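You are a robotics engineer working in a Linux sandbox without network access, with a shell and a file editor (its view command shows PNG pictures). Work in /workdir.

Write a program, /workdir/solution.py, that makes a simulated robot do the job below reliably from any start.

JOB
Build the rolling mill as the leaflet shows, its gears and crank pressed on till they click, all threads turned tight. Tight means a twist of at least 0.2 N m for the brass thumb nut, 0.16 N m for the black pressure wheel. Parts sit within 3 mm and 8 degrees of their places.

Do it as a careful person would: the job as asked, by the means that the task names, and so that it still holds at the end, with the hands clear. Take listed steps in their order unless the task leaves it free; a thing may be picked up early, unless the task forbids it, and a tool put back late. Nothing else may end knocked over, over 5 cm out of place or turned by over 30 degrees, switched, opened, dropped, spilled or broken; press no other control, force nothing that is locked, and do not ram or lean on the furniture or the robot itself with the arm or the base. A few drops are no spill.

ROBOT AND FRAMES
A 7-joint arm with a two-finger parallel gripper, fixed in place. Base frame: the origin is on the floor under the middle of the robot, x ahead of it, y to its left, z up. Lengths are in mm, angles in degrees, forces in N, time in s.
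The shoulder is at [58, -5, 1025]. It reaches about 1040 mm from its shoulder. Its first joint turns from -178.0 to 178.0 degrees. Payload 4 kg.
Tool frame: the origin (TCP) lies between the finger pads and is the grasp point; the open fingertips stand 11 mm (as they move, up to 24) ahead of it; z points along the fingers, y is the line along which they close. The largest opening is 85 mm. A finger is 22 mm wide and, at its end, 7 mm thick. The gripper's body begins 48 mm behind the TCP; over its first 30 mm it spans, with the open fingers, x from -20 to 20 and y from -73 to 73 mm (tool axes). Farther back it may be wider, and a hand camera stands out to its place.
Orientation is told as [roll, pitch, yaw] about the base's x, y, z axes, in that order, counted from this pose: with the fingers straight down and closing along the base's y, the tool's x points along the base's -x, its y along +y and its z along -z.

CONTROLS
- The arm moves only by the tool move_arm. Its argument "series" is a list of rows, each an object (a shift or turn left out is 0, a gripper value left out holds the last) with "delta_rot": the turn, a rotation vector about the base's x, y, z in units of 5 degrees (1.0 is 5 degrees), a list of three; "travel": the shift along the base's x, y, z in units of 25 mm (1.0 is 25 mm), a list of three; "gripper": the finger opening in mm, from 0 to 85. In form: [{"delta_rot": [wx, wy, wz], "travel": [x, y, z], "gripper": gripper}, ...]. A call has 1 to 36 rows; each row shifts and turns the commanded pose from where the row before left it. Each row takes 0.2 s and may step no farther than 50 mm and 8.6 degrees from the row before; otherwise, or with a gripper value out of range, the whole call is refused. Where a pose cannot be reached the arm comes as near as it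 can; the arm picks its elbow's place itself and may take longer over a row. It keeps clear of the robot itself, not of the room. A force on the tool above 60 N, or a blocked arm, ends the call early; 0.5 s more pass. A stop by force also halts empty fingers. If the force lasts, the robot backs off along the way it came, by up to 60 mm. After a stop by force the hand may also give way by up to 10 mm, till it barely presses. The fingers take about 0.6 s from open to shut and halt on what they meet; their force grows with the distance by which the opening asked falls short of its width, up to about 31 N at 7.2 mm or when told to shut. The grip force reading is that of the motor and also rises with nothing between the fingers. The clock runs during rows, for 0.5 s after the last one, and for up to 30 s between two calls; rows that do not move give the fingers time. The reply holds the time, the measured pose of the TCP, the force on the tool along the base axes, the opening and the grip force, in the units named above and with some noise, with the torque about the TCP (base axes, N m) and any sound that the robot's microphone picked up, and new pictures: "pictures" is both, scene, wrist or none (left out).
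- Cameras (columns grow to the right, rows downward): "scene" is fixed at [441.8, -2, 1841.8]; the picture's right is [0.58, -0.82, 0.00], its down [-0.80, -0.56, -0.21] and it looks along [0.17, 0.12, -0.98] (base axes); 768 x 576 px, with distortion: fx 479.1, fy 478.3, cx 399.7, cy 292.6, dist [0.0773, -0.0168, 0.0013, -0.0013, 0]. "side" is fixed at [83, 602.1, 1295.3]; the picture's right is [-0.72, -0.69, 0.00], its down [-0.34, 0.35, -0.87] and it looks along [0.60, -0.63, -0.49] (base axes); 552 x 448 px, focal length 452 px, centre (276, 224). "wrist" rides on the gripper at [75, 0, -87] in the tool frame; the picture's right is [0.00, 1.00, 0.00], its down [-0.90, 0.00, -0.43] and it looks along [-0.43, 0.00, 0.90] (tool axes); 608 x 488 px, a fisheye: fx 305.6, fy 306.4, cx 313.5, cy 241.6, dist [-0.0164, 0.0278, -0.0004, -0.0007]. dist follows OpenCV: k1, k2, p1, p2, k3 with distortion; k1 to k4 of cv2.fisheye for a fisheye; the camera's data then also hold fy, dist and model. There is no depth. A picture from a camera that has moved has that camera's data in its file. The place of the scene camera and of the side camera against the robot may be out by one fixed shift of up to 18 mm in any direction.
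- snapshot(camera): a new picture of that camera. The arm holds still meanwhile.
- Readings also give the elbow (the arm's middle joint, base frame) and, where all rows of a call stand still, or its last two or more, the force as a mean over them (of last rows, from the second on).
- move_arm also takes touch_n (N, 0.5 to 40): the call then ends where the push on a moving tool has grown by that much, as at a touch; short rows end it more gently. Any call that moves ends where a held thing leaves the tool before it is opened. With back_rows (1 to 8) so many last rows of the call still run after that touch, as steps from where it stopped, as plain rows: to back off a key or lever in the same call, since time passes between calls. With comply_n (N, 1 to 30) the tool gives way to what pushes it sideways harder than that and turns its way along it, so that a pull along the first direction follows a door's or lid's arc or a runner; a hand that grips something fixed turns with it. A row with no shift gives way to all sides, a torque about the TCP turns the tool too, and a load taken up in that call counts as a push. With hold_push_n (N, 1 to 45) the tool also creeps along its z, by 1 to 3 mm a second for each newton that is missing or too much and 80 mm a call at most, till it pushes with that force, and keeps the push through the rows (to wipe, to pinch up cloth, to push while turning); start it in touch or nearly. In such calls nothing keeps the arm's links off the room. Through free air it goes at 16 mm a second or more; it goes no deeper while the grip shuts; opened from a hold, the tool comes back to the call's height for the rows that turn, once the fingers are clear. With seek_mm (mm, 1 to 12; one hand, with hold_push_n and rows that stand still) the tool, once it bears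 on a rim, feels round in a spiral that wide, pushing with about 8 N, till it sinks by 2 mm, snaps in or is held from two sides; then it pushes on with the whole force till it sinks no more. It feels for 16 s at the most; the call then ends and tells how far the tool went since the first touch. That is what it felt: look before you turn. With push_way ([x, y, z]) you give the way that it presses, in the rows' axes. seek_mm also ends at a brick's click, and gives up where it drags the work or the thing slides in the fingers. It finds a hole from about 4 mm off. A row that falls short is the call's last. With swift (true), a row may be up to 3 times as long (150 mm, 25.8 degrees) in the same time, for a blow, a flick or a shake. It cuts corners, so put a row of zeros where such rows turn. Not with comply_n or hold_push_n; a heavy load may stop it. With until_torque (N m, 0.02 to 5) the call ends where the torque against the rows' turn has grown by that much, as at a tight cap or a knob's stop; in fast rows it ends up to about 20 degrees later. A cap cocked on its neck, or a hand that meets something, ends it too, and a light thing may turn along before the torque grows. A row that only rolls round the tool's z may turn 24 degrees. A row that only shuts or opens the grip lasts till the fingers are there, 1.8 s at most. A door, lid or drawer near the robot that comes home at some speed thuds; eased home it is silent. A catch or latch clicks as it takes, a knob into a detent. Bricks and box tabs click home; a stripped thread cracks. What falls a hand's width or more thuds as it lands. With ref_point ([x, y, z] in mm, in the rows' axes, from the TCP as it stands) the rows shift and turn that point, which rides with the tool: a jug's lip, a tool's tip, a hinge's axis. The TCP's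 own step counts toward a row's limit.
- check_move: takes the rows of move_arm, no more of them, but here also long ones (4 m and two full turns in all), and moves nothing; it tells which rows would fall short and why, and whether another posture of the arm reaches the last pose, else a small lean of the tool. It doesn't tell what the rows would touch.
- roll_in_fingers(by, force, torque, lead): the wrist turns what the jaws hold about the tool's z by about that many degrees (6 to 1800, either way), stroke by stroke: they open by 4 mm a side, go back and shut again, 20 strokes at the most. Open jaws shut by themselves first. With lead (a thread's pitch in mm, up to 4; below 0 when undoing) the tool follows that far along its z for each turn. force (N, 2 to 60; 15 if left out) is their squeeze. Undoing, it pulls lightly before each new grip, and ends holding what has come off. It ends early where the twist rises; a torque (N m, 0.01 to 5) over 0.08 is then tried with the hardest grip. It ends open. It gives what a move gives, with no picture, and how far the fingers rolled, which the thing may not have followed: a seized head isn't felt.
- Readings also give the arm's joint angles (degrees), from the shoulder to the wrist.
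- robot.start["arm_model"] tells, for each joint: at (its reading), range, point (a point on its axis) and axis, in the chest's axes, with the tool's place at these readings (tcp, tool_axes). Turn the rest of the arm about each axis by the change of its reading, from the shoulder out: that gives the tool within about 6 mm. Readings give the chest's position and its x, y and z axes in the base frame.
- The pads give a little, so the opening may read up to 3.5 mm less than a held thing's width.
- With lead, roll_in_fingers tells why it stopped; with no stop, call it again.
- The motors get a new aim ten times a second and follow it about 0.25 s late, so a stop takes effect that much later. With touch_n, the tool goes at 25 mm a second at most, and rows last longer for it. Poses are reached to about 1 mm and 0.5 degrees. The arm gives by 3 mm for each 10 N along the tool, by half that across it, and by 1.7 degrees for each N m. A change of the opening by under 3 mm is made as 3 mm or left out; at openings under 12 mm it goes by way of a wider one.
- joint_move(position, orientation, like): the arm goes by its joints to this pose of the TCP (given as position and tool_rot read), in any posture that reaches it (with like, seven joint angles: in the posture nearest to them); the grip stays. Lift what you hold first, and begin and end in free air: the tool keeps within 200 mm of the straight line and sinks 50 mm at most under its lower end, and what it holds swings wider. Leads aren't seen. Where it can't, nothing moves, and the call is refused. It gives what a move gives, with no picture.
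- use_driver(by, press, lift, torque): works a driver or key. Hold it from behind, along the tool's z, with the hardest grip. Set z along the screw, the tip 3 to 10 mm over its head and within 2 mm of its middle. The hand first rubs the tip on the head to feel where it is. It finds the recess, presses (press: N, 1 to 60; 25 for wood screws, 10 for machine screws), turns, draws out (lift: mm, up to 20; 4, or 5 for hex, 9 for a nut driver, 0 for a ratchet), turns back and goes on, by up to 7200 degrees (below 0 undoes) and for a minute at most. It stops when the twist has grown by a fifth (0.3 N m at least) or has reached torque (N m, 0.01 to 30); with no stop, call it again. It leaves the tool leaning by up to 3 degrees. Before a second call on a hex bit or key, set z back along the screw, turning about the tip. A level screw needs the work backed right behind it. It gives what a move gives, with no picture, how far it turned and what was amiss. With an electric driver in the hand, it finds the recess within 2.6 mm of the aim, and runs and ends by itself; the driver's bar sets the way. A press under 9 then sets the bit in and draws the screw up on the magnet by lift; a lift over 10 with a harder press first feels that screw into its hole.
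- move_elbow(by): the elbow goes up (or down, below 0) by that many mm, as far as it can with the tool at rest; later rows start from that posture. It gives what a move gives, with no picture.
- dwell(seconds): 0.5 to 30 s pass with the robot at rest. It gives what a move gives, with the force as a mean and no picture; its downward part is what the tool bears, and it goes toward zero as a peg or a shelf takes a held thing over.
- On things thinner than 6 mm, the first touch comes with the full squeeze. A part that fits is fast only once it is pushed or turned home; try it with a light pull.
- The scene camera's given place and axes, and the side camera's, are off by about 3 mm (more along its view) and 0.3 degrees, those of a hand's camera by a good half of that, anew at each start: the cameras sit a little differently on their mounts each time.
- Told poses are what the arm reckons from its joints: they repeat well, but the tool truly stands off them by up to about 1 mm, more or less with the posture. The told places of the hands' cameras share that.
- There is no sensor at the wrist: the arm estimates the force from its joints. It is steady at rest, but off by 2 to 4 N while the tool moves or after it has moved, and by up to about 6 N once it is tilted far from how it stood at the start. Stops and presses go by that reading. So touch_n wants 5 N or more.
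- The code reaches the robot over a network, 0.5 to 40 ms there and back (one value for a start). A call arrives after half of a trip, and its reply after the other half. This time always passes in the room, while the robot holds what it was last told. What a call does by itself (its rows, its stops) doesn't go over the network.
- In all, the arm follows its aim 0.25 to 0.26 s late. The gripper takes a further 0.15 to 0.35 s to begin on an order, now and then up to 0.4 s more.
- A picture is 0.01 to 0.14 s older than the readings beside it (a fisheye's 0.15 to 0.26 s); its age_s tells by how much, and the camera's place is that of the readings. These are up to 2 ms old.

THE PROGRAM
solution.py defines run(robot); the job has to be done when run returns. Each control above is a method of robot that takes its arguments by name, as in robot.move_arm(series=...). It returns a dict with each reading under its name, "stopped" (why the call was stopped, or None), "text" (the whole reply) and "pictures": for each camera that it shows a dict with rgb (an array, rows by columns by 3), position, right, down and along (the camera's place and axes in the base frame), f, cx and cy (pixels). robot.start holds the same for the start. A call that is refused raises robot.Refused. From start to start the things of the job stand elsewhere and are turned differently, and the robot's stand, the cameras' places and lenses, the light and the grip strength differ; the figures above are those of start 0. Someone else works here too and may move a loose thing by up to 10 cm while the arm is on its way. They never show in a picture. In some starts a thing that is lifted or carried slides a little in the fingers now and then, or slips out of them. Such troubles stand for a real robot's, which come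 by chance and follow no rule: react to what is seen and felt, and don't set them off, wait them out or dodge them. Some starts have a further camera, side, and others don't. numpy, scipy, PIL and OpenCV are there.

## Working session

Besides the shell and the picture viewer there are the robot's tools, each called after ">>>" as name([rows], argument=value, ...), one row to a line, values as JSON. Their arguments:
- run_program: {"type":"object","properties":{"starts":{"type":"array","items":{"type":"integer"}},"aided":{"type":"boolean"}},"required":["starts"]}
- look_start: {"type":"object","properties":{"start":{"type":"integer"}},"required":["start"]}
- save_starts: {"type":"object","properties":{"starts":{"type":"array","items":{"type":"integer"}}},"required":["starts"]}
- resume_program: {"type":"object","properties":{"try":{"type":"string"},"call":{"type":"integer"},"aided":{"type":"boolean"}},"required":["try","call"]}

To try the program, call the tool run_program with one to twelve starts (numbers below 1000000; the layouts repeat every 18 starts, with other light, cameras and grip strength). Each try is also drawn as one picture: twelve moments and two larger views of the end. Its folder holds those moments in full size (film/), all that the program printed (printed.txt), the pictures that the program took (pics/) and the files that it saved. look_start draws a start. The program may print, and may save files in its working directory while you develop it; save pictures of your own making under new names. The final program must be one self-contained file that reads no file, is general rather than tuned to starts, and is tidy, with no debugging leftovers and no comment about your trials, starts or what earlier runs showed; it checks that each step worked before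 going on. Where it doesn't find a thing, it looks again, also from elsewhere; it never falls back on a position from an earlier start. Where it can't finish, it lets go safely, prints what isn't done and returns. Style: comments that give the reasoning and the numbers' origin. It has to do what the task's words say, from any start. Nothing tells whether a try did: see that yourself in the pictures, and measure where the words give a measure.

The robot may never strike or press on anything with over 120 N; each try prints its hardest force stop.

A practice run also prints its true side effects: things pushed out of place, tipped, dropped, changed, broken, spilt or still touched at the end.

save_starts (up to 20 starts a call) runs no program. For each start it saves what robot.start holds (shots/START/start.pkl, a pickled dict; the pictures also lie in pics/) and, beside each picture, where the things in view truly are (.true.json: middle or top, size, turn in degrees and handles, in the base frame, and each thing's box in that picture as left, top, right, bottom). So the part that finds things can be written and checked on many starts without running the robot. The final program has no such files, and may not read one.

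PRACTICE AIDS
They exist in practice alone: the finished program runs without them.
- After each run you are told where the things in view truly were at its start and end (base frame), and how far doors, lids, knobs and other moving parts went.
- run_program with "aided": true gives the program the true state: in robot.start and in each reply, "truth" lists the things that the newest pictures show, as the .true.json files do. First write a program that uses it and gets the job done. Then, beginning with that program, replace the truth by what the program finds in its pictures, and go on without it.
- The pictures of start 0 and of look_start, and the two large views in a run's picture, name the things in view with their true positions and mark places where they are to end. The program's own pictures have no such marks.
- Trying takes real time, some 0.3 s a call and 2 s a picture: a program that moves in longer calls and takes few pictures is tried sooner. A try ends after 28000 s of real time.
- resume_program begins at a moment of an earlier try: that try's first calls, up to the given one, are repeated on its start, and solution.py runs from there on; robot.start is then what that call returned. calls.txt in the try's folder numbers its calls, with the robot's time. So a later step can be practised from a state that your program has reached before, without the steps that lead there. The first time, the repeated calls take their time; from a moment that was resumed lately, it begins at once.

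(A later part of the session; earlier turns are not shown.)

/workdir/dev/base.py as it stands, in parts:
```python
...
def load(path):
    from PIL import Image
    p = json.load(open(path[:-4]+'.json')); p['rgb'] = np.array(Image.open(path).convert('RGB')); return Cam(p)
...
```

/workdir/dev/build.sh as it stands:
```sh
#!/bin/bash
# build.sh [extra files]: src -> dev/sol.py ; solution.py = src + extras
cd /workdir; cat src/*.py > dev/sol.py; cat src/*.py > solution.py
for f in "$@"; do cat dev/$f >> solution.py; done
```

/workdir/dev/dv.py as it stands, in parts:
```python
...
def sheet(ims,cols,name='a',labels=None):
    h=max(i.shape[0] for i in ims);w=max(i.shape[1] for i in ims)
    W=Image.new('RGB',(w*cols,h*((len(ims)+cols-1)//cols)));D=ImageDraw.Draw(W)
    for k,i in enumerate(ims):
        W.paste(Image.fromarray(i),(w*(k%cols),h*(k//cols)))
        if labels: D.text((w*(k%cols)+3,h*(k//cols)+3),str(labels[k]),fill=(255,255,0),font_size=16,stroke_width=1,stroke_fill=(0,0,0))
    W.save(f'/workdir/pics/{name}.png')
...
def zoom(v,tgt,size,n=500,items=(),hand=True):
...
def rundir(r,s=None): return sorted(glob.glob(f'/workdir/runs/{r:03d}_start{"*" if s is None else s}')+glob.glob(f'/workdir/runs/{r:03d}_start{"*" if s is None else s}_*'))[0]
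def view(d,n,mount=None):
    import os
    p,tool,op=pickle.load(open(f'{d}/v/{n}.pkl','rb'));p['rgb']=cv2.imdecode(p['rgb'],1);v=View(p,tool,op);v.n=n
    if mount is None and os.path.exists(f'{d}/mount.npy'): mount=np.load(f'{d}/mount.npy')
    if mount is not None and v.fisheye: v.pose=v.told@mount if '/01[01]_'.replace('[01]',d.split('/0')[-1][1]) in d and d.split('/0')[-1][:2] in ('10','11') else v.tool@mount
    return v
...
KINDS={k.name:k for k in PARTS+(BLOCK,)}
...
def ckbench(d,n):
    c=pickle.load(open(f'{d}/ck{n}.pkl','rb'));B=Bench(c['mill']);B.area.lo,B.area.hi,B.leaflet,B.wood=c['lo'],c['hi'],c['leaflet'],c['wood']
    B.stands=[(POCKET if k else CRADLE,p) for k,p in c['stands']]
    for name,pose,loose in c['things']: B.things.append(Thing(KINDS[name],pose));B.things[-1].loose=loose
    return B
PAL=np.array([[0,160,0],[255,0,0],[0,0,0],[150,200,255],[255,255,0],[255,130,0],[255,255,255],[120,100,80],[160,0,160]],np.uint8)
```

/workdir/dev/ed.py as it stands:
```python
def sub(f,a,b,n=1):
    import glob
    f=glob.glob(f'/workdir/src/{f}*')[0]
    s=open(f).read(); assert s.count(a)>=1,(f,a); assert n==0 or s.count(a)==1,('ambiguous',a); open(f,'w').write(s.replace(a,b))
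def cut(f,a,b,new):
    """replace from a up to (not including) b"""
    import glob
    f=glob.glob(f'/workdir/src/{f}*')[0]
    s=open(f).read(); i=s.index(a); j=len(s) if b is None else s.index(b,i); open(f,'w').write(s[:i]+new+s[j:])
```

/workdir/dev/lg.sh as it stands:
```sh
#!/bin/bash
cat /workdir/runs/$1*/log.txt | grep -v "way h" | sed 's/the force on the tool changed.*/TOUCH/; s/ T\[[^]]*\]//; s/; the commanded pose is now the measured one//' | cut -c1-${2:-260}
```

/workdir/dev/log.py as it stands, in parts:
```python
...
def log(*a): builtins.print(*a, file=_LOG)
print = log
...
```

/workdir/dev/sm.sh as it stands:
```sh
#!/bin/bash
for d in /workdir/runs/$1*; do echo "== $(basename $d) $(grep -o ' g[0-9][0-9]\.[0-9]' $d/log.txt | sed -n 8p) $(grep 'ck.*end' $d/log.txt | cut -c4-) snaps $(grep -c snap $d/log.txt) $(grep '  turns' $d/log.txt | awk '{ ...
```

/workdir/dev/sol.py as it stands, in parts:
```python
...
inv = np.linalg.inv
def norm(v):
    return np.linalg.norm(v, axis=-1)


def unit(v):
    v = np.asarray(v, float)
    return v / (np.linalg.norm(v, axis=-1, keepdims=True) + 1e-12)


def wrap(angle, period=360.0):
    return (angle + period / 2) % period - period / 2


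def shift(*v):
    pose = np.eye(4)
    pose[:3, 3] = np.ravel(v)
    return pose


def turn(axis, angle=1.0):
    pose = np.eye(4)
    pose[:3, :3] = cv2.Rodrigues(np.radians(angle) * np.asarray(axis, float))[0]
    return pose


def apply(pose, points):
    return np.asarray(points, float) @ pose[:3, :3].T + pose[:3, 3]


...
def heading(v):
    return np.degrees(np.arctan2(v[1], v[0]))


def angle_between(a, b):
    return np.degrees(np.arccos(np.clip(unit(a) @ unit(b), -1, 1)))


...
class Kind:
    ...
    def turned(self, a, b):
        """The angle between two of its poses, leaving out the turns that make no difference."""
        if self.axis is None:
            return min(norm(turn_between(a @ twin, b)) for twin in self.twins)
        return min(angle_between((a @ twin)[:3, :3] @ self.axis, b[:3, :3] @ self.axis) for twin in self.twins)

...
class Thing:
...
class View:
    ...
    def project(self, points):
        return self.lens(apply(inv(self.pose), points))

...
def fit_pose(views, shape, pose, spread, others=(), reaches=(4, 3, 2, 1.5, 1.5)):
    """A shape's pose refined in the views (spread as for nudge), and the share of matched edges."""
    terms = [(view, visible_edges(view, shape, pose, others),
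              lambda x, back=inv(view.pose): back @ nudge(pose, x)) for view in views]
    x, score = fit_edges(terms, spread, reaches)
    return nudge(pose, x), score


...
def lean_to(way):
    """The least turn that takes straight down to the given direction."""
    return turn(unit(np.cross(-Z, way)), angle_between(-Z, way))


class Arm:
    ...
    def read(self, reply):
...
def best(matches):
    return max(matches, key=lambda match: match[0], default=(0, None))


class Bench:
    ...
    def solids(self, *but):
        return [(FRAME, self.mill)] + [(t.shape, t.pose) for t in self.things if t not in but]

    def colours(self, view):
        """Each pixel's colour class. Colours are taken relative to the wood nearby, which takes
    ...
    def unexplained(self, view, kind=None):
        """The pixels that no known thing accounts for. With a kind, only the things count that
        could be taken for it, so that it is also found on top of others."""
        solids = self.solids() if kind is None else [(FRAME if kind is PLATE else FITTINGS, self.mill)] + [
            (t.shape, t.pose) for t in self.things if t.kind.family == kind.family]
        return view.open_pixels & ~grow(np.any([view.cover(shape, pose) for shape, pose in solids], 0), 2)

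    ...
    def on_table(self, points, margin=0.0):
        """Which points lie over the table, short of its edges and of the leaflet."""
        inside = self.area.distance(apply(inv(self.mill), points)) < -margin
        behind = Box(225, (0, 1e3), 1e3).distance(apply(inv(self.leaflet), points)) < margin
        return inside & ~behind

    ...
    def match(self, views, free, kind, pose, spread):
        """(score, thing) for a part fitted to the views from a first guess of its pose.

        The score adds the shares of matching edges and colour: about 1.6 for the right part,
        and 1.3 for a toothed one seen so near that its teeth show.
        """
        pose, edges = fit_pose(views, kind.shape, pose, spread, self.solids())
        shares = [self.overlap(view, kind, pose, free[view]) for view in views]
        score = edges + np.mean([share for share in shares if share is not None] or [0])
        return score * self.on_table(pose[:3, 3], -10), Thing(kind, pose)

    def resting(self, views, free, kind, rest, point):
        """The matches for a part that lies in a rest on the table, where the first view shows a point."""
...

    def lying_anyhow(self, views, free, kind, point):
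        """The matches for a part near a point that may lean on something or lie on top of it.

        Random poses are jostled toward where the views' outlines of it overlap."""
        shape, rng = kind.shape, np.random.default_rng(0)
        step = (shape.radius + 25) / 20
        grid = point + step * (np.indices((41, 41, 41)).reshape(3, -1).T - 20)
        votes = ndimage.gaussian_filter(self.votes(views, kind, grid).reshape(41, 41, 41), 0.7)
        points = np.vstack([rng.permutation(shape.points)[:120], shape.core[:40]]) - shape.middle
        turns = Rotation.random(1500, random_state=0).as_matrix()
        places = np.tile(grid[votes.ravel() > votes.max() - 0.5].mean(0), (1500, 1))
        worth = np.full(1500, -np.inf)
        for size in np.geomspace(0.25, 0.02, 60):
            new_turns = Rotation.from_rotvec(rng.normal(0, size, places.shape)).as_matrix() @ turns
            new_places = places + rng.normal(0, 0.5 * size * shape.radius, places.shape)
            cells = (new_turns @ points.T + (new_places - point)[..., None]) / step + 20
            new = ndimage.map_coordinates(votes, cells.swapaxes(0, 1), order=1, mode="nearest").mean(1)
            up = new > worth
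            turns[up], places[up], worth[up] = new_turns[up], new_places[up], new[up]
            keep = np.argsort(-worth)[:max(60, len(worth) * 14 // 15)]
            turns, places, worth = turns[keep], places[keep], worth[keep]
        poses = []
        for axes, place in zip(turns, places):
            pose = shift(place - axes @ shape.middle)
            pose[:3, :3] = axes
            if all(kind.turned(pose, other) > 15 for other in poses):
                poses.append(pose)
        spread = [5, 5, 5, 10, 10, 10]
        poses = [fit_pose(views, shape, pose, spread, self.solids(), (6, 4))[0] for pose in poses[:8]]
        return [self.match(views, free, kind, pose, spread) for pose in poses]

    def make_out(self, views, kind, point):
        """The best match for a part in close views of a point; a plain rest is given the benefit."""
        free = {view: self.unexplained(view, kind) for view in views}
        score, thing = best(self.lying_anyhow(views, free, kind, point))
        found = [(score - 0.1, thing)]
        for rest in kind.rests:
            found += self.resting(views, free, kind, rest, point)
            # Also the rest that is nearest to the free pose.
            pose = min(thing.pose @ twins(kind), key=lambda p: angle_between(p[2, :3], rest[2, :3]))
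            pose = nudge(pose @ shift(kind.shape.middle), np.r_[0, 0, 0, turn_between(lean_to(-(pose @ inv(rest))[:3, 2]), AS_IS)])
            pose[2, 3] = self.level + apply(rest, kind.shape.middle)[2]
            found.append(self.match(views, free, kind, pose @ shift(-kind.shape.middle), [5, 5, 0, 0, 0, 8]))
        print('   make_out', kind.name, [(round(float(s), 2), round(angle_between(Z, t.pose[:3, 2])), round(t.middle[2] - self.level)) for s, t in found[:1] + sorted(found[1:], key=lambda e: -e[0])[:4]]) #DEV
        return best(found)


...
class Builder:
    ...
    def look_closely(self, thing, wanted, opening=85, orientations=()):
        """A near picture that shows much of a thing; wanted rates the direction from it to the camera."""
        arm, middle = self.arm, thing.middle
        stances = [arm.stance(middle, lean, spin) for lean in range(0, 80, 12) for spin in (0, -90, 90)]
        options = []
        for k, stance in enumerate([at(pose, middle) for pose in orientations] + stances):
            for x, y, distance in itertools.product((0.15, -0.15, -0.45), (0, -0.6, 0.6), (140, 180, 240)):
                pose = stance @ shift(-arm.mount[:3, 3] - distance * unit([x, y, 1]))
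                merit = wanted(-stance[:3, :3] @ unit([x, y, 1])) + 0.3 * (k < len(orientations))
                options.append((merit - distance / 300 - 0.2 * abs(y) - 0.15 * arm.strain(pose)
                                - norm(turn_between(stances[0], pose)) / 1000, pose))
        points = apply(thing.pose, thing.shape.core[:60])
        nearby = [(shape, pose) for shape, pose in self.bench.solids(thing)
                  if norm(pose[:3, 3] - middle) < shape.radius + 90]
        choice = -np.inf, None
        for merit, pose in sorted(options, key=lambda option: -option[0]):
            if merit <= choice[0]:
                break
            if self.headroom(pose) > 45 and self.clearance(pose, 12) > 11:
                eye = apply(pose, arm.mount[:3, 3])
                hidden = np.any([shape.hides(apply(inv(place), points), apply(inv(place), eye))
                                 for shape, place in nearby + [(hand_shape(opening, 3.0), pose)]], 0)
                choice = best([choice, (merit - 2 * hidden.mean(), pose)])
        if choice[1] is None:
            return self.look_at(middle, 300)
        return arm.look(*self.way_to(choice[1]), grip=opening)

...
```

```bash
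cd /workdir
for s in 16 2 5; do echo == $s; dev/lg.sh 020_start$s/../020_start$s 2>/dev/null >/dev/null; awk '/ROUTE pressure|MAKE ROOM/{p=1} /ROUTE (lower|centre)/{p=0} p' runs/020_start$s/log.txt | grep -E "ROUTE|ROOM|seen|TROUBLE|EXAMINE|TRUE|audit \[\(" | cut -c1-130 | awk '!/TRUE/{c=0} /TRUE/{c++} c<=1' | head -24; done
```

```text
== 16
ROUTE pressure wheel 4.4 True w 25.6 [ 0.    0.   56.56] [ 0.  0. -1.] gripcost 0.36
seen 78 [0.08 0.22 0.  ] [0.] 0.38 1.0
   TRUE-est mill [ 0.65 -0.56  0.62] yaw -10 tilt 0 est tilt 0
ROUTE pressure wheel 12.5 False w 25.6 [-16.43   0.    41.58] [1.   0.   0.09] gripcost 0.69
seen 83 [-0.01 -0.01  0.  ] [0.31] 0.6 0.9666666666666667
   TRUE-est mill [-0.09 -0.4  -0.61] yaw -34 tilt 107 est tilt 108
ROUTE pressure wheel 6.1 True w 25.6 [ 1.7   0.   57.49] [-0.09  0.   -1.  ] gripcost 0.63
seen 85 [-5.41  3.38  0.  ] [6.6] 0.06 0.0
   audit [('pressure wheel', np.float64(0.0))]
TROUBLE the pressure wheel is not where it was
EXAMINE pressure wheel [88, 89, 90] [700.2849967676003, -89.88315224644612, 757.1832192447007] 1.47 [248.55  27.98  19.43]
   TRUE-est mill [-0.72  0.01  0.39] yaw -34 tilt 107 est tilt 108
ROUTE pressure wheel 12.4 False w 25.6 [-16.43   0.    41.58] [1.   0.   0.09] gripcost 0.69
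seen 91 [-0.02 -0.09  0.  ] [0.4] 0.54 0.9666666666666667
   TRUE-est mill [-0.95  0.06  0.39] yaw -35 tilt 107 est tilt 108
ROUTE pressure wheel 6.1 True w 25.6 [-1.7   0.   57.49] [ 0.09  0.   -1.  ] gripcost 0.63
seen 93 [13.29  4.3   0.  ] [0.11] 0.17 0.8566666666666667
   TRUE-est mill [-7.88  3.73  3.8 ] yaw 11 tilt 107 est tilt 58
TROUBLE the pressure wheel is not where it was
EXAMINE pressure wheel [96, 97, 98] [682.771863860177, -124.99221716326379, 757.1832192447007] 1.41 [290.19   2.11  19.43]
   TRUE-est mill [-0.37  0.87 -0.61] yaw 33 tilt 107 est tilt 108
ROUTE pressure wheel 10.8 True w 25.6 [-17.9    0.    54.11] [ 0.87  0.   -0.5 ] gripcost 2.07
seen 99 [ 0.07 -0.05  0.  ] [-0.39] 0.53 0.9633333333333334
   TRUE-est mill [-0.43  0.65 -0.61] yaw 34 tilt 107 est tilt 108
== 2
ROUTE pressure wheel 4.4 True w 25.6 [ 0.    0.   56.56] [ 0.  0. -1.] gripcost 0.36
seen 69 [-0.49  0.89  0.  ] [0.] 0.5 1.0
   TRUE-est mill [ 0.44 -1.01 -0.08] yaw 38 tilt 0 est tilt 0
TROUBLE the fingers missed the pressure wheel
EXAMINE pressure wheel [73, 74, 75] [684.1775649634682, 244.59398614921903, 757.8832192447007] 1.39 [120.92  69.32  19.43]
   TRUE-est mill [-0.11  1.13 -0.31] yaw 5 tilt 107 est tilt 108
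ROUTE pressure wheel 4.8 True w 25.6 [ 0.    0.   56.56] [ 0.  0. -1.] gripcost 0.36
seen 76 [-0.53  0.5   0.  ] [0.] 0.36 1.0
   TRUE-est mill [ 0.42 -0.73 -0.08] yaw 43 tilt 0 est tilt 0
ROUTE pressure wheel 15.0 False w 44.4 [-13.57   8.91  22.2 ] [ 0.57 -0.82 -0.  ] gripcost 1.42
seen 81 [ 0.38 -0.05  0.  ] [0.22] 0.5 1.0
   TRUE-est mill [-0.35  0.93 -0.31] yaw -12 tilt 107 est tilt 108
ROUTE pressure wheel 8.1 True w 35.8 [-13.16   0.    33.6 ] [ 0.87  0.   -0.5 ] gripcost 0.93
seen 83 [-6.34 -3.02  0.  ] [4.82] 0.11 0.17
   TRUE-est mill [ -5.41 -27.06  -0.31] yaw 32 tilt 107 est tilt 108
   audit [('pressure wheel', np.float64(0.17))]
TROUBLE the pressure wheel is not where it was
EXAMINE pressure wheel [86, 87, 88] [751.7385356125939, 258.2436439640138, 757.8832192447006] 1.48 [163.18 130.48  19.43]
   TRUE-est mill [-0.71  0.08 -0.31] yaw -19 tilt 107 est tilt 108
ROUTE pressure wheel 12.9 False w 35.8 [15.19  0.   26.  ] [-1.  0. -0.] gripcost 0.93
seen 89 [-0.31  0.22  0.  ] [-0.87] 0.61 0.9933333333333333
   TRUE-est mill [-0.5  -0.14 -0.3 ] yaw 31 tilt 107 est tilt 108
ROUTE pressure wheel 5.8 True w 25.6 [ 0.    0.   56.56] [ 0.  0. -1.] gripcost 0.36
seen 91 [-0.35 -1.22  0.  ] [-9.05] 0.46 1.0
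== 5
MAKE ROOM pressure wheel 8.466802167486522
seen 15 [0.46 0.19 0.  ] [0.] 0.52 1.0
ROUTE pressure wheel 4.4 True w 25.6 [ 0.    0.   56.56] [ 0.  0. -1.] gripcost 0.36
seen 74 [-6.64 -3.91  0.  ] [0.] 0.05 0.01
   audit [('pressure wheel', np.float64(0.01))]
TROUBLE the pressure wheel is not where it was
EXAMINE pressure wheel [77, 78, 79] [663.6396158016044, -44.75081504850084, 757.8832192447006] 1.39 [ 200.95 -194.48   19.43]
   TRUE-est mill [ 0.75  0.71 -0.31] yaw 23 tilt 107 est tilt 108
ROUTE pressure wheel 4.4 True w 25.6 [ 0.    0.   56.56] [ 0.  0. -1.] gripcost 0.36
seen 80 [ 1.11 -2.23  0.  ] [0.] 0.38 1.0
   TRUE-est mill [-0.6   0.17 -0.08] yaw 44 tilt 0 est tilt 0
ROUTE pressure wheel 12.9 False w 25.6 [-16.43   0.    41.58] [1.   0.   0.09] gripcost 0.69
seen 85 [-0.12 -0.03  0.  ] [0.52] 0.45 0.99
   TRUE-est mill [ 0.86  0.64 -0.31] yaw 23 tilt 107 est tilt 108
ROUTE pressure wheel 6.0 True w 25.6 [ 0.    0.   56.56] [ 0.  0. -1.] gripcost 0.36
seen 87 [-5.09 -3.    0.  ] [-2.31] 0.09 0.006666666666666667
   TRUE-est mill [  3.51 -23.79   0.11] yaw -27 tilt 57 est tilt 58
   audit [('pressure wheel', np.float64(0.01))]
TROUBLE the pressure wheel is not where it was
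EXAMINE pressure wheel [90, 91, 92] [413.67267486620773, 207.25917756011222, 757.8832192447006] 1.36 [-142.64 -186.89   15.01]
   TRUE-est mill [-0.88 -0.    0.1 ] yaw -19 tilt 57 est tilt 58
ROUTE pressure wheel 6.7 True w 35.8 [-12.44   0.    34.71] [ 0.82  0.   -0.57] gripcost 0.93
seen 93 [-0.53 -0.02  0.  ] [-0.98] 0.37 1.0
   TRUE-est mill [-0.3   0.16  0.1 ] yaw -18 tilt 57 est tilt 58
```

```bash
cd /workdir; dev/lg.sh 020_start4 300 | grep -v "^  view" | awk '/ROUTE long/{p=1} /ROUTE spacer/{p=0} p' | grep -v audit | sed 's/ j\[[^]]*\]//' | cut -c1-250 | head -42; grep " roll " runs/020_start4/log.txt | sed 's/ j\[[^]]*\]//' | cut -c1-230 | head -8; grep -B3 -A3 "TROUBLE a move ended early: out of" runs/020_start4/log.txt | cut -c1-400
```

```text
ROUTE long roller 4.6 True w 34 [ -0.     0.   -15.38] [0. 0. 1.] gripcost 0.00
  #93 t271 move n26 pic g=50.0 p[247.2 503.5 811.9] F[1.8 1.0 0.5] o50.6 g0.0 
seen 44 [-0.01  0.34  0.  ] [0.71] 0.46 0.9491525423728814
  #94 t273 move n6 g=50.0 p[303.0 446.7 806.0] F[1.9 -0.5 -0.4] o50.6 g0.0 
  #95 t275 move n3 touch_n=7 p[303.3 447.6 776.8] F[1.1 0.7 -2.1] o50.6 g0.0 
  #96 t277 move n4 pic g=0.0 p[303.3 447.6 776.8] F[1.1 0.7 -1.9] o33.6 g30.6 
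hand grip 45
  #97 t278 move n3 p[303.0 447.7 806.8] F[1.4 1.0 -7.1] o33.6 g31.1 
  #98 t282 move n21 pic p[511.5 239.3 884.2] F[0.7 -0.6 -5.4] o33.6 g30.9 
frame [0.05 0.13 0.  ] 0.65
hand hover 46
  #99 t284 move n3 p[511.6 238.8 878.4] F[1.0 -0.1 -6.4] o33.6 g31.1 
  #100 t287 move n4 touch_n=7 p[511.9 238.2 811.5] F[1.8 1.1 -1.3] o33.6 g30.7 stopped in row 3: TOUCH
  #101 t288 move n1 p[511.7 238.5 815.2] F[1.7 1.2 -4.5] o33.6 g30.7 
  #102 t289 move n3 touch_n=7 p[511.3 238.9 811.5] F[1.9 0.7 -1.8] o33.6 g30.1 stopped in row 2: TOUCH
   short 2.9
  #103 t298 move n5 hold_push_n=8 seek_mm=3 push_way=[-0.0 -0.0 -1.0] p[510.2 238.2 811.4] F[1.2 -0.6 2.4] o33.6 g30.9 the tool went since the first touch: [-1.2, -0.7, 0.1] | stopped in row 5: it sank and bears again, or is held from two sides
   left 2.8 [-0.55 -1.32  2.8 ]
  #104 t300 move n6 pic p[511.1 238.7 884.6] F[0.8 0.1 -5.2] o33.6 g31.0 
frame [0.11 0.18 0.  ] 0.66
hand hover 47
  #105 t301 move n3 p[512.1 238.9 878.3] F[0.7 0.4 -4.8] o33.6 g30.4 
  #106 t305 move n4 touch_n=7 p[512.4 238.3 811.4] F[-1.0 -0.1 1.6] o33.6 g31.0 stopped in row 4: TOUCH
  #107 t306 move n1 p[512.1 238.2 815.0] F[0.2 0.7 -5.1] o33.6 g30.9 
  #108 t307 move n3 touch_n=7 p[512.4 238.4 811.5] F[-0.6 -0.6 1.7] o33.6 g30.8 stopped in row 3: TOUCH
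   short 2.9
  #109 t324 move n5 hold_push_n=8 seek_mm=5 push_way=[-0.0 -0.0 -1.0] p[512.2 237.4 811.3] F[-0.1 1.5 2.8] o33.6 g31.2 the tool went since the first touch: [-0.1, -0.9, -0.1]
   left 2.7 [ 1.39 -0.55  2.7 ]
TROUBLE the long roller does not go in
  #110 t325 move n5 p[510.0 234.2 875.3] F[-1.1 3.9 -5.5] o33.6 g31.0 
  #111 t331 move n23 p[305.5 440.9 793.2] F[2.1 1.3 -6.1] o33.6 g30.5 
  #112 t332 move n3 touch_n=7 p[303.6 447.6 780.2] F[2.2 1.5 -2.4] o33.6 g30.9 stopped in row 2: TOUCH
  #113 t333 move n1 p[304.0 445.7 783.8] F[1.6 1.0 -4.1] o33.6 g30.9 
  #114 t334 move n3 touch_n=7 p[303.8 446.6 780.2] F[0.8 1.7 -2.6] o33.6 g30.5 stopped in row 2: TOUCH
  #115 t336 move n3 g=39.6 p[303.8 446.6 780.3] F[1.1 1.3 -0.2] o40.0 g0.0 
  #116 t337 move n3 p[303.8 446.5 820.1] F[0.0 0.1 -0.7] o40.0 g0.0 
== ck 116 long roller real 672s cpu 37s
ROUTE long roller 4.6 True w 34 [ 0.    0.   15.38] [ 0.  0. -1.] gripcost 0.00
  #117 t338 move n6 pic g=50.0 p[246.4 503.1 811.9] F[1.5 0.4 -1.3] o49.9 g0.0 
seen 48 [ 0.19 -0.68  0.  ] [-0.47] 0.45 0.9593220338983051
  #118 t340 move n6 g=50.0 p[303.9 447.2 805.8] F[1.0 0.1 0.7] o49.9 g0.1 
  #119 t342 move n3 touch_n=7 p[303.9 447.1 777.5] F[1.1 0.9 0.3] o49.9 g0.1 
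  #269 t782 roll by=900 lead=1.25 torque=0.28 p[457.1 243.7 893.6] F[0.5 1.2 -0.6] T[-0.16 0.06 0.13] o37.8 g0.1 fingers rolled: 900.0 | strokes: 6
  #271 t842 roll by=900 lead=1.25 torque=0.28 p[456.9 244.0 891.1] F[1.3 0.7 0.0] T[-0.11 0.33 0.01] o37.8 g0.1 fingers rolled: 750.0 | strokes: 5
  #273 t907 roll by=900 lead=1.25 torque=0.28 p[456.7 243.7 888.0] F[1.2 -0.8 0.3] T[0.1 0.24 -0.01] o37.8 g0.1 fingers rolled: 557.0 | strokes: 6
  #275 t976 roll by=900 lead=1.25 torque=0.28 p[457.6 244.4 889.4] F[2.5 0.2 -0.3] T[-0.12 0.35 0.08] o36.8 g0.0 fingers rolled: 313.0 | strokes: 7
  #277 t1017 roll by=900 lead=1.25 torque=0.28 p[455.9 244.2 889.1] F[2.4 0.2 -1.8] T[-0.06 0.29 0.07] o37.8 g0.0 fingers rolled: 243.0 | strokes: 5 | stopped: the twist at the wrist rose to the torque asked for
  #295 t1116 roll by=900 lead=1.25 torque=0.28 p[565.9 233.9 893.4] F[0.5 0.4 -0.5] T[-0.09 0.02 0.15] o37.8 g0.1 fingers rolled: 900.0 | strokes: 6
  #297 t1176 roll by=900 lead=1.25 torque=0.28 p[565.3 233.9 890.8] F[2.2 0.2 0.8] T[-0.04 0.25 0.15] o37.8 g0.1 fingers rolled: 730.0 | strokes: 5
  #299 t1241 roll by=900 lead=1.25 torque=0.28 p[566.1 233.8 889.0] F[2.5 0.8 0.4] T[-0.17 0.32 0.14] o37.8 g0.0 fingers rolled: 548.0 | strokes: 6 | stopped: the twist at the wrist rose to the torque asked for
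hand grip 146
  #393 t1650 move n3 p[595.8 15.1 795.5] F[2.6 0.4 0.6] T[0.26 0.35 -0.18] o19.5 g31.2 j[29 56 13 86 53] 
  #394 t1653 move n26 pic p[600.0 113.5 855.6] F[3.6 -0.4 1.2] T[0.07 0.15 0.1] o19.5 g30.5 j[-18 21 8 117 100] out of reach, approached as far as the arm can: row 14 (row 14: joint 6 at its end (1 is at the shoulder); short by 5.0 mm and 4.0 degrees)
TROUBLE a move ended early: out of reach
  #395 t1654 move n3 p[598.2 113.4 866.8] F[3.1 0.7 1.4] T[-0.02 0.12 0.1] o19.5 g31.1 j[-9 22 0 118 101] out of reach, approached as far as the arm can: row 2 (row 2: joint 6 at its end (1 is at the shoulder); short by 9.0 mm and 0.0 degrees)
  #396 t1658 move n17 p[595.8 14.8 784.5] F[2.7 0.7 0.9] T[0.15 0.28 -0.09] o19.5 g30.9 j[17 56 23 86 46] 
  #397 t1660 move n3 touch_n=7 p[595.8 14.9 765.3] F[3.2 -0.7 3.6] T[0.41 0.28 -0.12] o19.5 g31.0 j[17 55 23 86 45] 
```

```bash
cd /workdir/dev; cat >> dv.py <<'E'
import re
def examines(d):
    """(kind, views, point, bench) for each EXAMINE in a log"""
    out=[];ck=None;L=open(d+'/log.txt').read().split('\n')
    first=int([l for l in L if l.startswith('== ck')][0].split()[2])
    for l in L:
        if l.startswith('== ck'): ck=int(l.split()[2])
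        m=re.match(r'EXAMINE (.*?) (\[.*?\]) (\[.*?\]) ',l)
        if m:
            B=ckbench(d,ck or first);k=KINDS[m[1]];p=np.array(eval(m[3]))
            B.things=[t for t in B.things if not(t.kind is k and norm(t.middle-p)<25)]
            out.append((k,eval(m[2]),p,B))
    return out
E
python - <<'E'
from dv import *
ims=[]
for s,names in ((27,['lower bearing','upper bearing']),(34,['thumb nut','steel table'])):
    d=rundir(20,s)
    for k,ns,p,B in examines(d):
        if k.name in names:
            vs=[view(d,n) for n in ns];print(k.name,[(round(norm(v.eye-p)),round(angle_between(Z,v.eye-p)),round(heading(v.eye-p))) for v in vs])
            ims+=[zoom(v,p,90,250) for v in vs]
            for v in vs:
                c=PAL[B.colours(v)];v.rgb=c;ims.append(zoom(v,p,90,250))
sheet(ims,6)
E
```

```text
lower bearing [(182, 37, -25), (142, 8, 113), (182, 33, -104)]
upper bearing [(183, 37, -28), (142, 8, 117), (183, 37, -118)]
steel table [(183, 36, -63), (143, 8, 81), (183, 33, -141)]
thumb nut [(183, 36, -51), (143, 9, -177), (182, 27, 53)]
```

View /workdir/pics/a.png

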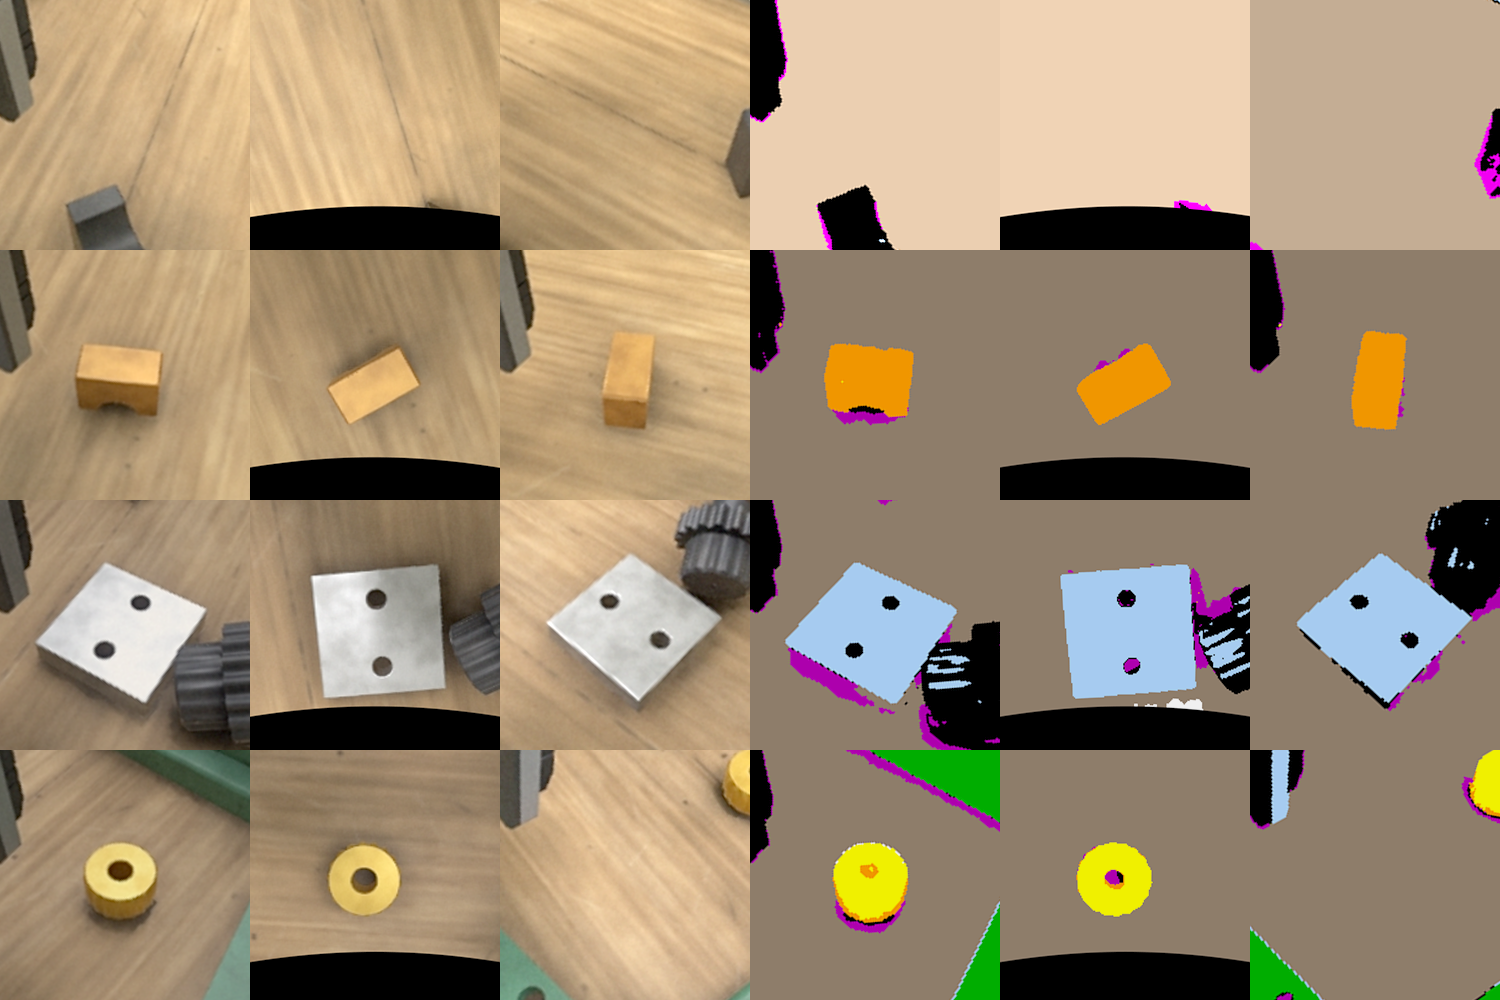

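```bash
cd /workdir/dev; python - <<'E'
from ed import *
cut('50','    def lying_anyhow(','    def make_out(','''    def lying_anyhow(self, views, free, kind, point):
        """The matches for a part near a point that may lean on something or lie on top of it.
        Random poses are jostled till they keep within its outline in each view and fill it."""
        shape, rng = kind.shape, np.random.default_rng(0)
        step = (shape.radius + 20) / 25
        grid = point + step * (np.indices((51, 51, 51)).reshape(3, -1).T - 25)
        votes = self.votes(views, kind, grid).reshape(51, 51, 51)
        labels, _ = ndimage.label(votes == votes.max())
        body = grid[labels.ravel() == np.argmax(np.bincount(labels[labels > 0]))]
        votes = ndimage.gaussian_filter(ndimage.maximum_filter(votes, 3), 0.7)
        normals = []
        for view in views:
            rays = unit(body - view.eye)
            for angle in range(0, 360, 30):
                out = (lean_to(rays.mean(0)) @ turn(Z, angle))[:3, 0]
                grazing = rays[np.argmax(rays @ out)]
                normals.append(unit(out - (out @ grazing) * grazing))
        normals = np.array(normals)
        outline = (normals @ body.T).max(1)
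        points = rng.permutation(shape.points)[:200] - shape.middle
        turns = Rotation.random(1000, random_state=0).as_matrix()
        places, worth = np.tile(body.mean(0), (1000, 1)), np.full(1000, -np.inf)
        for size in np.geomspace(0.2, 0.02, 90):
            new_turns = Rotation.from_rotvec(rng.normal(0, size, places.shape)).as_matrix() @ turns
            new_places = places + rng.normal(0, 0.4 * size * shape.radius, places.shape)
            moved = new_turns @ points.T + new_places[..., None]
            cells = (moved.swapaxes(0, 1) - point[:, None, None]) / step + 25
            new = (ndimage.map_coordinates(votes, cells, order=1, mode="nearest").mean(1)
                   - 0.5 * np.clip((outline - (normals @ moved).max(2)) / step, 0, 4).mean(1))
            up = new > worth
            turns[up], places[up], worth[up] = new_turns[up], new_places[up], new[up]
            keep = np.argsort(-worth)[:max(120, len(worth) * 24 // 25)]
            turns, places, worth = turns[keep], places[keep], worth[keep]
        poses = []
        for axes, place in zip(turns, places):
            pose = shift(place - axes @ shape.middle)
            pose[:3, :3] = axes
            if len(poses) < 10 and all(kind.turned(pose, other) > 15 for other in poses):
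                poses.append(pose)
        spread = [5, 5, 5, 10, 10, 10]
        poses = [fit_pose(views, shape, pose, spread, self.solids(), (6, 4))[0] for pose in poses]
        return [self.match(views, free, kind, pose, spread) for pose in poses]

''')
sub('70','(0.15, -0.15, -0.45)','(0, -0.2, -0.45)')
E
./build.sh log.py ck.py; cat > te.py <<'E'
from dv import *
import sys,time
cv2.setNumThreads(1)
import sol; sol.print=lambda *a:None
for a in sys.argv[1:]:
    d=rundir(*map(int,a.split(':')));o=[]
    for k,ns,p,B in examines(d):
        t=time.time();vs=[view(d,n) for n in ns];free={v:B.unexplained(v,k) for v in vs}
        F=B.lying_anyhow(vs,free,k,p);s,th=best(F);t=time.time()-t
        s2,t2=best([m for r in k.rests for m in B.resting(vs,free,k,r,p)])
        o.append(f'{k.name[:7]} {s:.2f}/{s2:.2f} #{[f[0] for f in F].index(s)} '+(f'{k.turned(th.pose,t2.pose):.0f}deg {norm(th.middle-t2.middle):.1f}mm' if t2 else '')+f' {t:.0f}s')
    print(a,' | '.join(o))
E
python te.py 20:27 20:4 20:2 > /tmp/a & python te.py 20:34 20:16 20:5; wait; cat /tmp/a
```

```text
20:34 pressur 1.32/1.27 #0 1deg 0.5mm 4s | lower b 1.69/1.62 #0 0deg 0.7mm 4s | upper b 1.70/1.66 #0 2deg 0.1mm 3s | spacer 1.11/1.57 #9 100deg 67.7mm 4s | long ro 1.76/1.66 #0 0deg 0.9mm 3s | short r 1.46/1.30 #0 1deg 1.8mm 4s | steel t 1.72/1.73 #0 179deg 0.0mm 4s | top pla 1.90/1.80 #1 180deg 26.5mm 4s | thumb n 1.18/1.17 #1 2deg 0.4mm 3s | pressur 1.24/1.12 #0 3deg 0.8mm 2s | centre  1.37/1.33 #0 1deg 0.6mm 2s | black g 1.46/1.40 #0 0deg 1.3mm 4s | brass g 1.49/1.39 #0 2deg 0.5mm 3s | crank 1.57/1.50 #0 1deg 0.7mm 4s
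20:16 pressur 1.40/1.40 #0 1deg 0.6mm 2s | thumb n 1.92/0.00 #1  3s | pressur 1.52/1.47 #0 0deg 0.6mm 3s | pressur 1.43/1.41 #1 0deg 0.1mm 3s
20:5 pressur 1.07/1.39 #9 56deg 60.3mm 3s | pressur 1.44/1.36 #0 2deg 0.5mm 3s
20:27 pressur 1.43/1.42 #1 0deg 0.2mm 4s | lower b 0.59/0.00 #3  5s | upper b 1.73/1.75 #0 1deg 0.1mm 3s | spacer 1.47/1.44 #0 1deg 0.6mm 3s | long ro 1.62/1.48 #0 0deg 1.0mm 3s | short r 1.65/1.55 #0 0deg 1.2mm 4s | steel t 1.82/1.76 #3 180deg 0.8mm 4s | top pla 1.83/1.80 #1 180deg 27.0mm 4s | thumb n 1.85/1.74 #1 1deg 0.9mm 3s | pressur 1.49/1.47 #0 0deg 0.2mm 2s | centre  1.40/1.39 #0 1deg 0.3mm 2s | black g 1.48/1.44 #0 1deg 1.7mm 4s | brass g 1.51/1.52 #0 3deg 2.0mm 3s | crank 1.65/0.86 #1 9deg 3.0mm 4s
20:4 lower b 1.60/0.00 #0  3s | lower b 1.54/1.54 #0 1deg 0.5mm 2s | spacer 1.56/1.55 #0 179deg 0.4mm 3s | upper b 1.51/1.51 #0 1deg 0.2mm 4s | thumb n 1.10/1.59 #0 54deg 2.9mm 3s | crank 1.58/1.53 #0 1deg 0.6mm 3s
20:2 pressur 1.44/1.39 #0 1deg 0.9mm 2s | pressur 1.53/1.48 #1 0deg 0.5mm 2s
```

```bash
cd /workdir/dev; python - <<'E'
from ed import *
sub('50','''        body = grid[labels.ravel() == np.argmax(np.bincount(labels[labels > 0]))]
''','''        sizes = np.bincount(labels.ravel(), np.exp(-(norm(grid - point) / 15) ** 2))
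        body = grid[labels.ravel() == 1 + np.argmax(sizes[1:])]
''')
sub('50','''        return score * self.on_table(pose[:3, 3], -10), Thing(kind, pose)''','''        possible = self.on_table(pose[:3, 3], -10) and apply(pose, kind.shape.points)[:, 2].min() > self.level - 4
        return score * possible, Thing(kind, pose)''')
E
./build.sh log.py ck.py; cat >> dv.py <<'E'
_TN = {'lower bearing': 'bronze', 'upper bearing': 'bronze', 'spacer': 'spacer', 'long roller': 'long', 'short roller': 'short', 'steel table': 'feed', 'top plate': 'bridge', 'thumb nut': 'nut', 'pressure wheel': 'pressure', 'centre gear': 'silver', 'crank': 'crank'}
def hands(d):
    H={h['n']:h for h in (pickle.load(open(f,'rb')) for f in glob.glob(d+'/h*.pkl'))}
    for n in sorted(H):
        h=H[n]
        if h['tag']=='grip': continue
        k=KINDS[h['kind']];a,b=view(d,h['first']),view(d,n);I=H[h['first']]['in_hand'];e=[]
        for hh,v in ((H[h['first']],a),(h,b)):
            m=apply(v.tool@I,k.shape.middle);T=[t for t in hh['truth'] if _TN.get(k.name,k.name) in t['name'] and norm(m-t['centre'])<20]
            e.append((inv(v.tool)[:3,:3]@(T[0]['centre']-m),wrap(T[0]['tilt']-angle_between(Z,(v.tool@I)[:3,2]),180)) if T else None)
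        yield k,a,b,I,e
E
python - <<'E'
from dv import *
ims=[];lab=[]
d=rundir(20,4)
for k,a,b,I,e in hands(d):
    c=a.project(apply(a.tool@I,k.shape.middle)).astype(int);r=int(min(k.shape.radius,32)*2.4)+8
    f=lambda v:cv2.resize((255*(v.rgb[c[1]-r:c[1]+r,c[0]-r:c[0]+r]/255)**.7).astype(np.uint8),(200,200),interpolation=cv2.INTER_CUBIC)
    ims+=[f(a),f(b)];lab+=[a.n,b.n]
    print(k.name,a.n,b.n,a.opening,b.opening,[None if x is None else (x[0].round(1).tolist(),round(x[1])) for x in e])
sheet(ims,8,labels=lab)
E
```

```text
lower bearing 23 24 14.7 14.7 [None, None]
lower bearing 40 41 15.4 14.7 [None, None]
long roller 45 46 33.6 33.6 [None, None]
long roller 45 47 33.6 33.6 [None, None]
long roller 49 50 33.6 33.6 [None, None]
spacer 53 54 14.7 14.7 [None, None]
spacer 64 65 14.7 14.7 [None, None]
short roller 68 69 33.6 33.6 [None, None]
upper bearing 78 79 14.7 14.7 [None, None]
upper bearing 82 83 14.7 14.7 [([0.6, -0.3, 0.1], 0), ([0.5, -0.5, 0.3], 0)]
steel table 86 87 44.2 44.2 [([0.3, 0.1, 0.4], 0), ([-0.0, 0.0, 0.3], 0)]
steel table 90 91 44.2 44.2 [([0.7, -0.3, 0.2], 0), ([-0.5, -0.4, 0.2], 0)]
top plate 94 95 25.9 25.9 [([-0.5, 0.6, 0.4], 0), ([-0.3, -0.1, 0.5], 0)]
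thumb nut 106 107 25.0 25.0 [([-0.2, 0.5, 0.1], 1), ([-0.2, 0.4, 9.4], 1)]
thumb nut 106 108 25.0 25.0 [([-0.2, 0.5, 0.1], 1), ([0.5, 0.8, 11.2], 0)]
thumb nut 112 113 24.3 24.3 [([0.4, -0.2, 0.1], 1), ([-0.2, -0.5, -0.0], 1)]
pressure wheel 117 118 25.6 25.6 [([-1.1, 0.9, 0.6], 1), ([-0.4, -0.0, -0.0], 1)]
pressure wheel 122 123 25.6 25.6 [([-0.2, 0.3, 0.5], 0), ([-0.3, 0.6, 0.2], 0)]
centre gear 127 128 16.0 16.0 [([0.2, -0.5, -0.3], 0), ([0.4, 0.2, -0.4], 0)]
brass gear 131 132 33.9 33.9 [None, None]
black gear 135 136 33.9 33.9 [None, None]
crank 148 149 19.5 19.5 [None, None]
```

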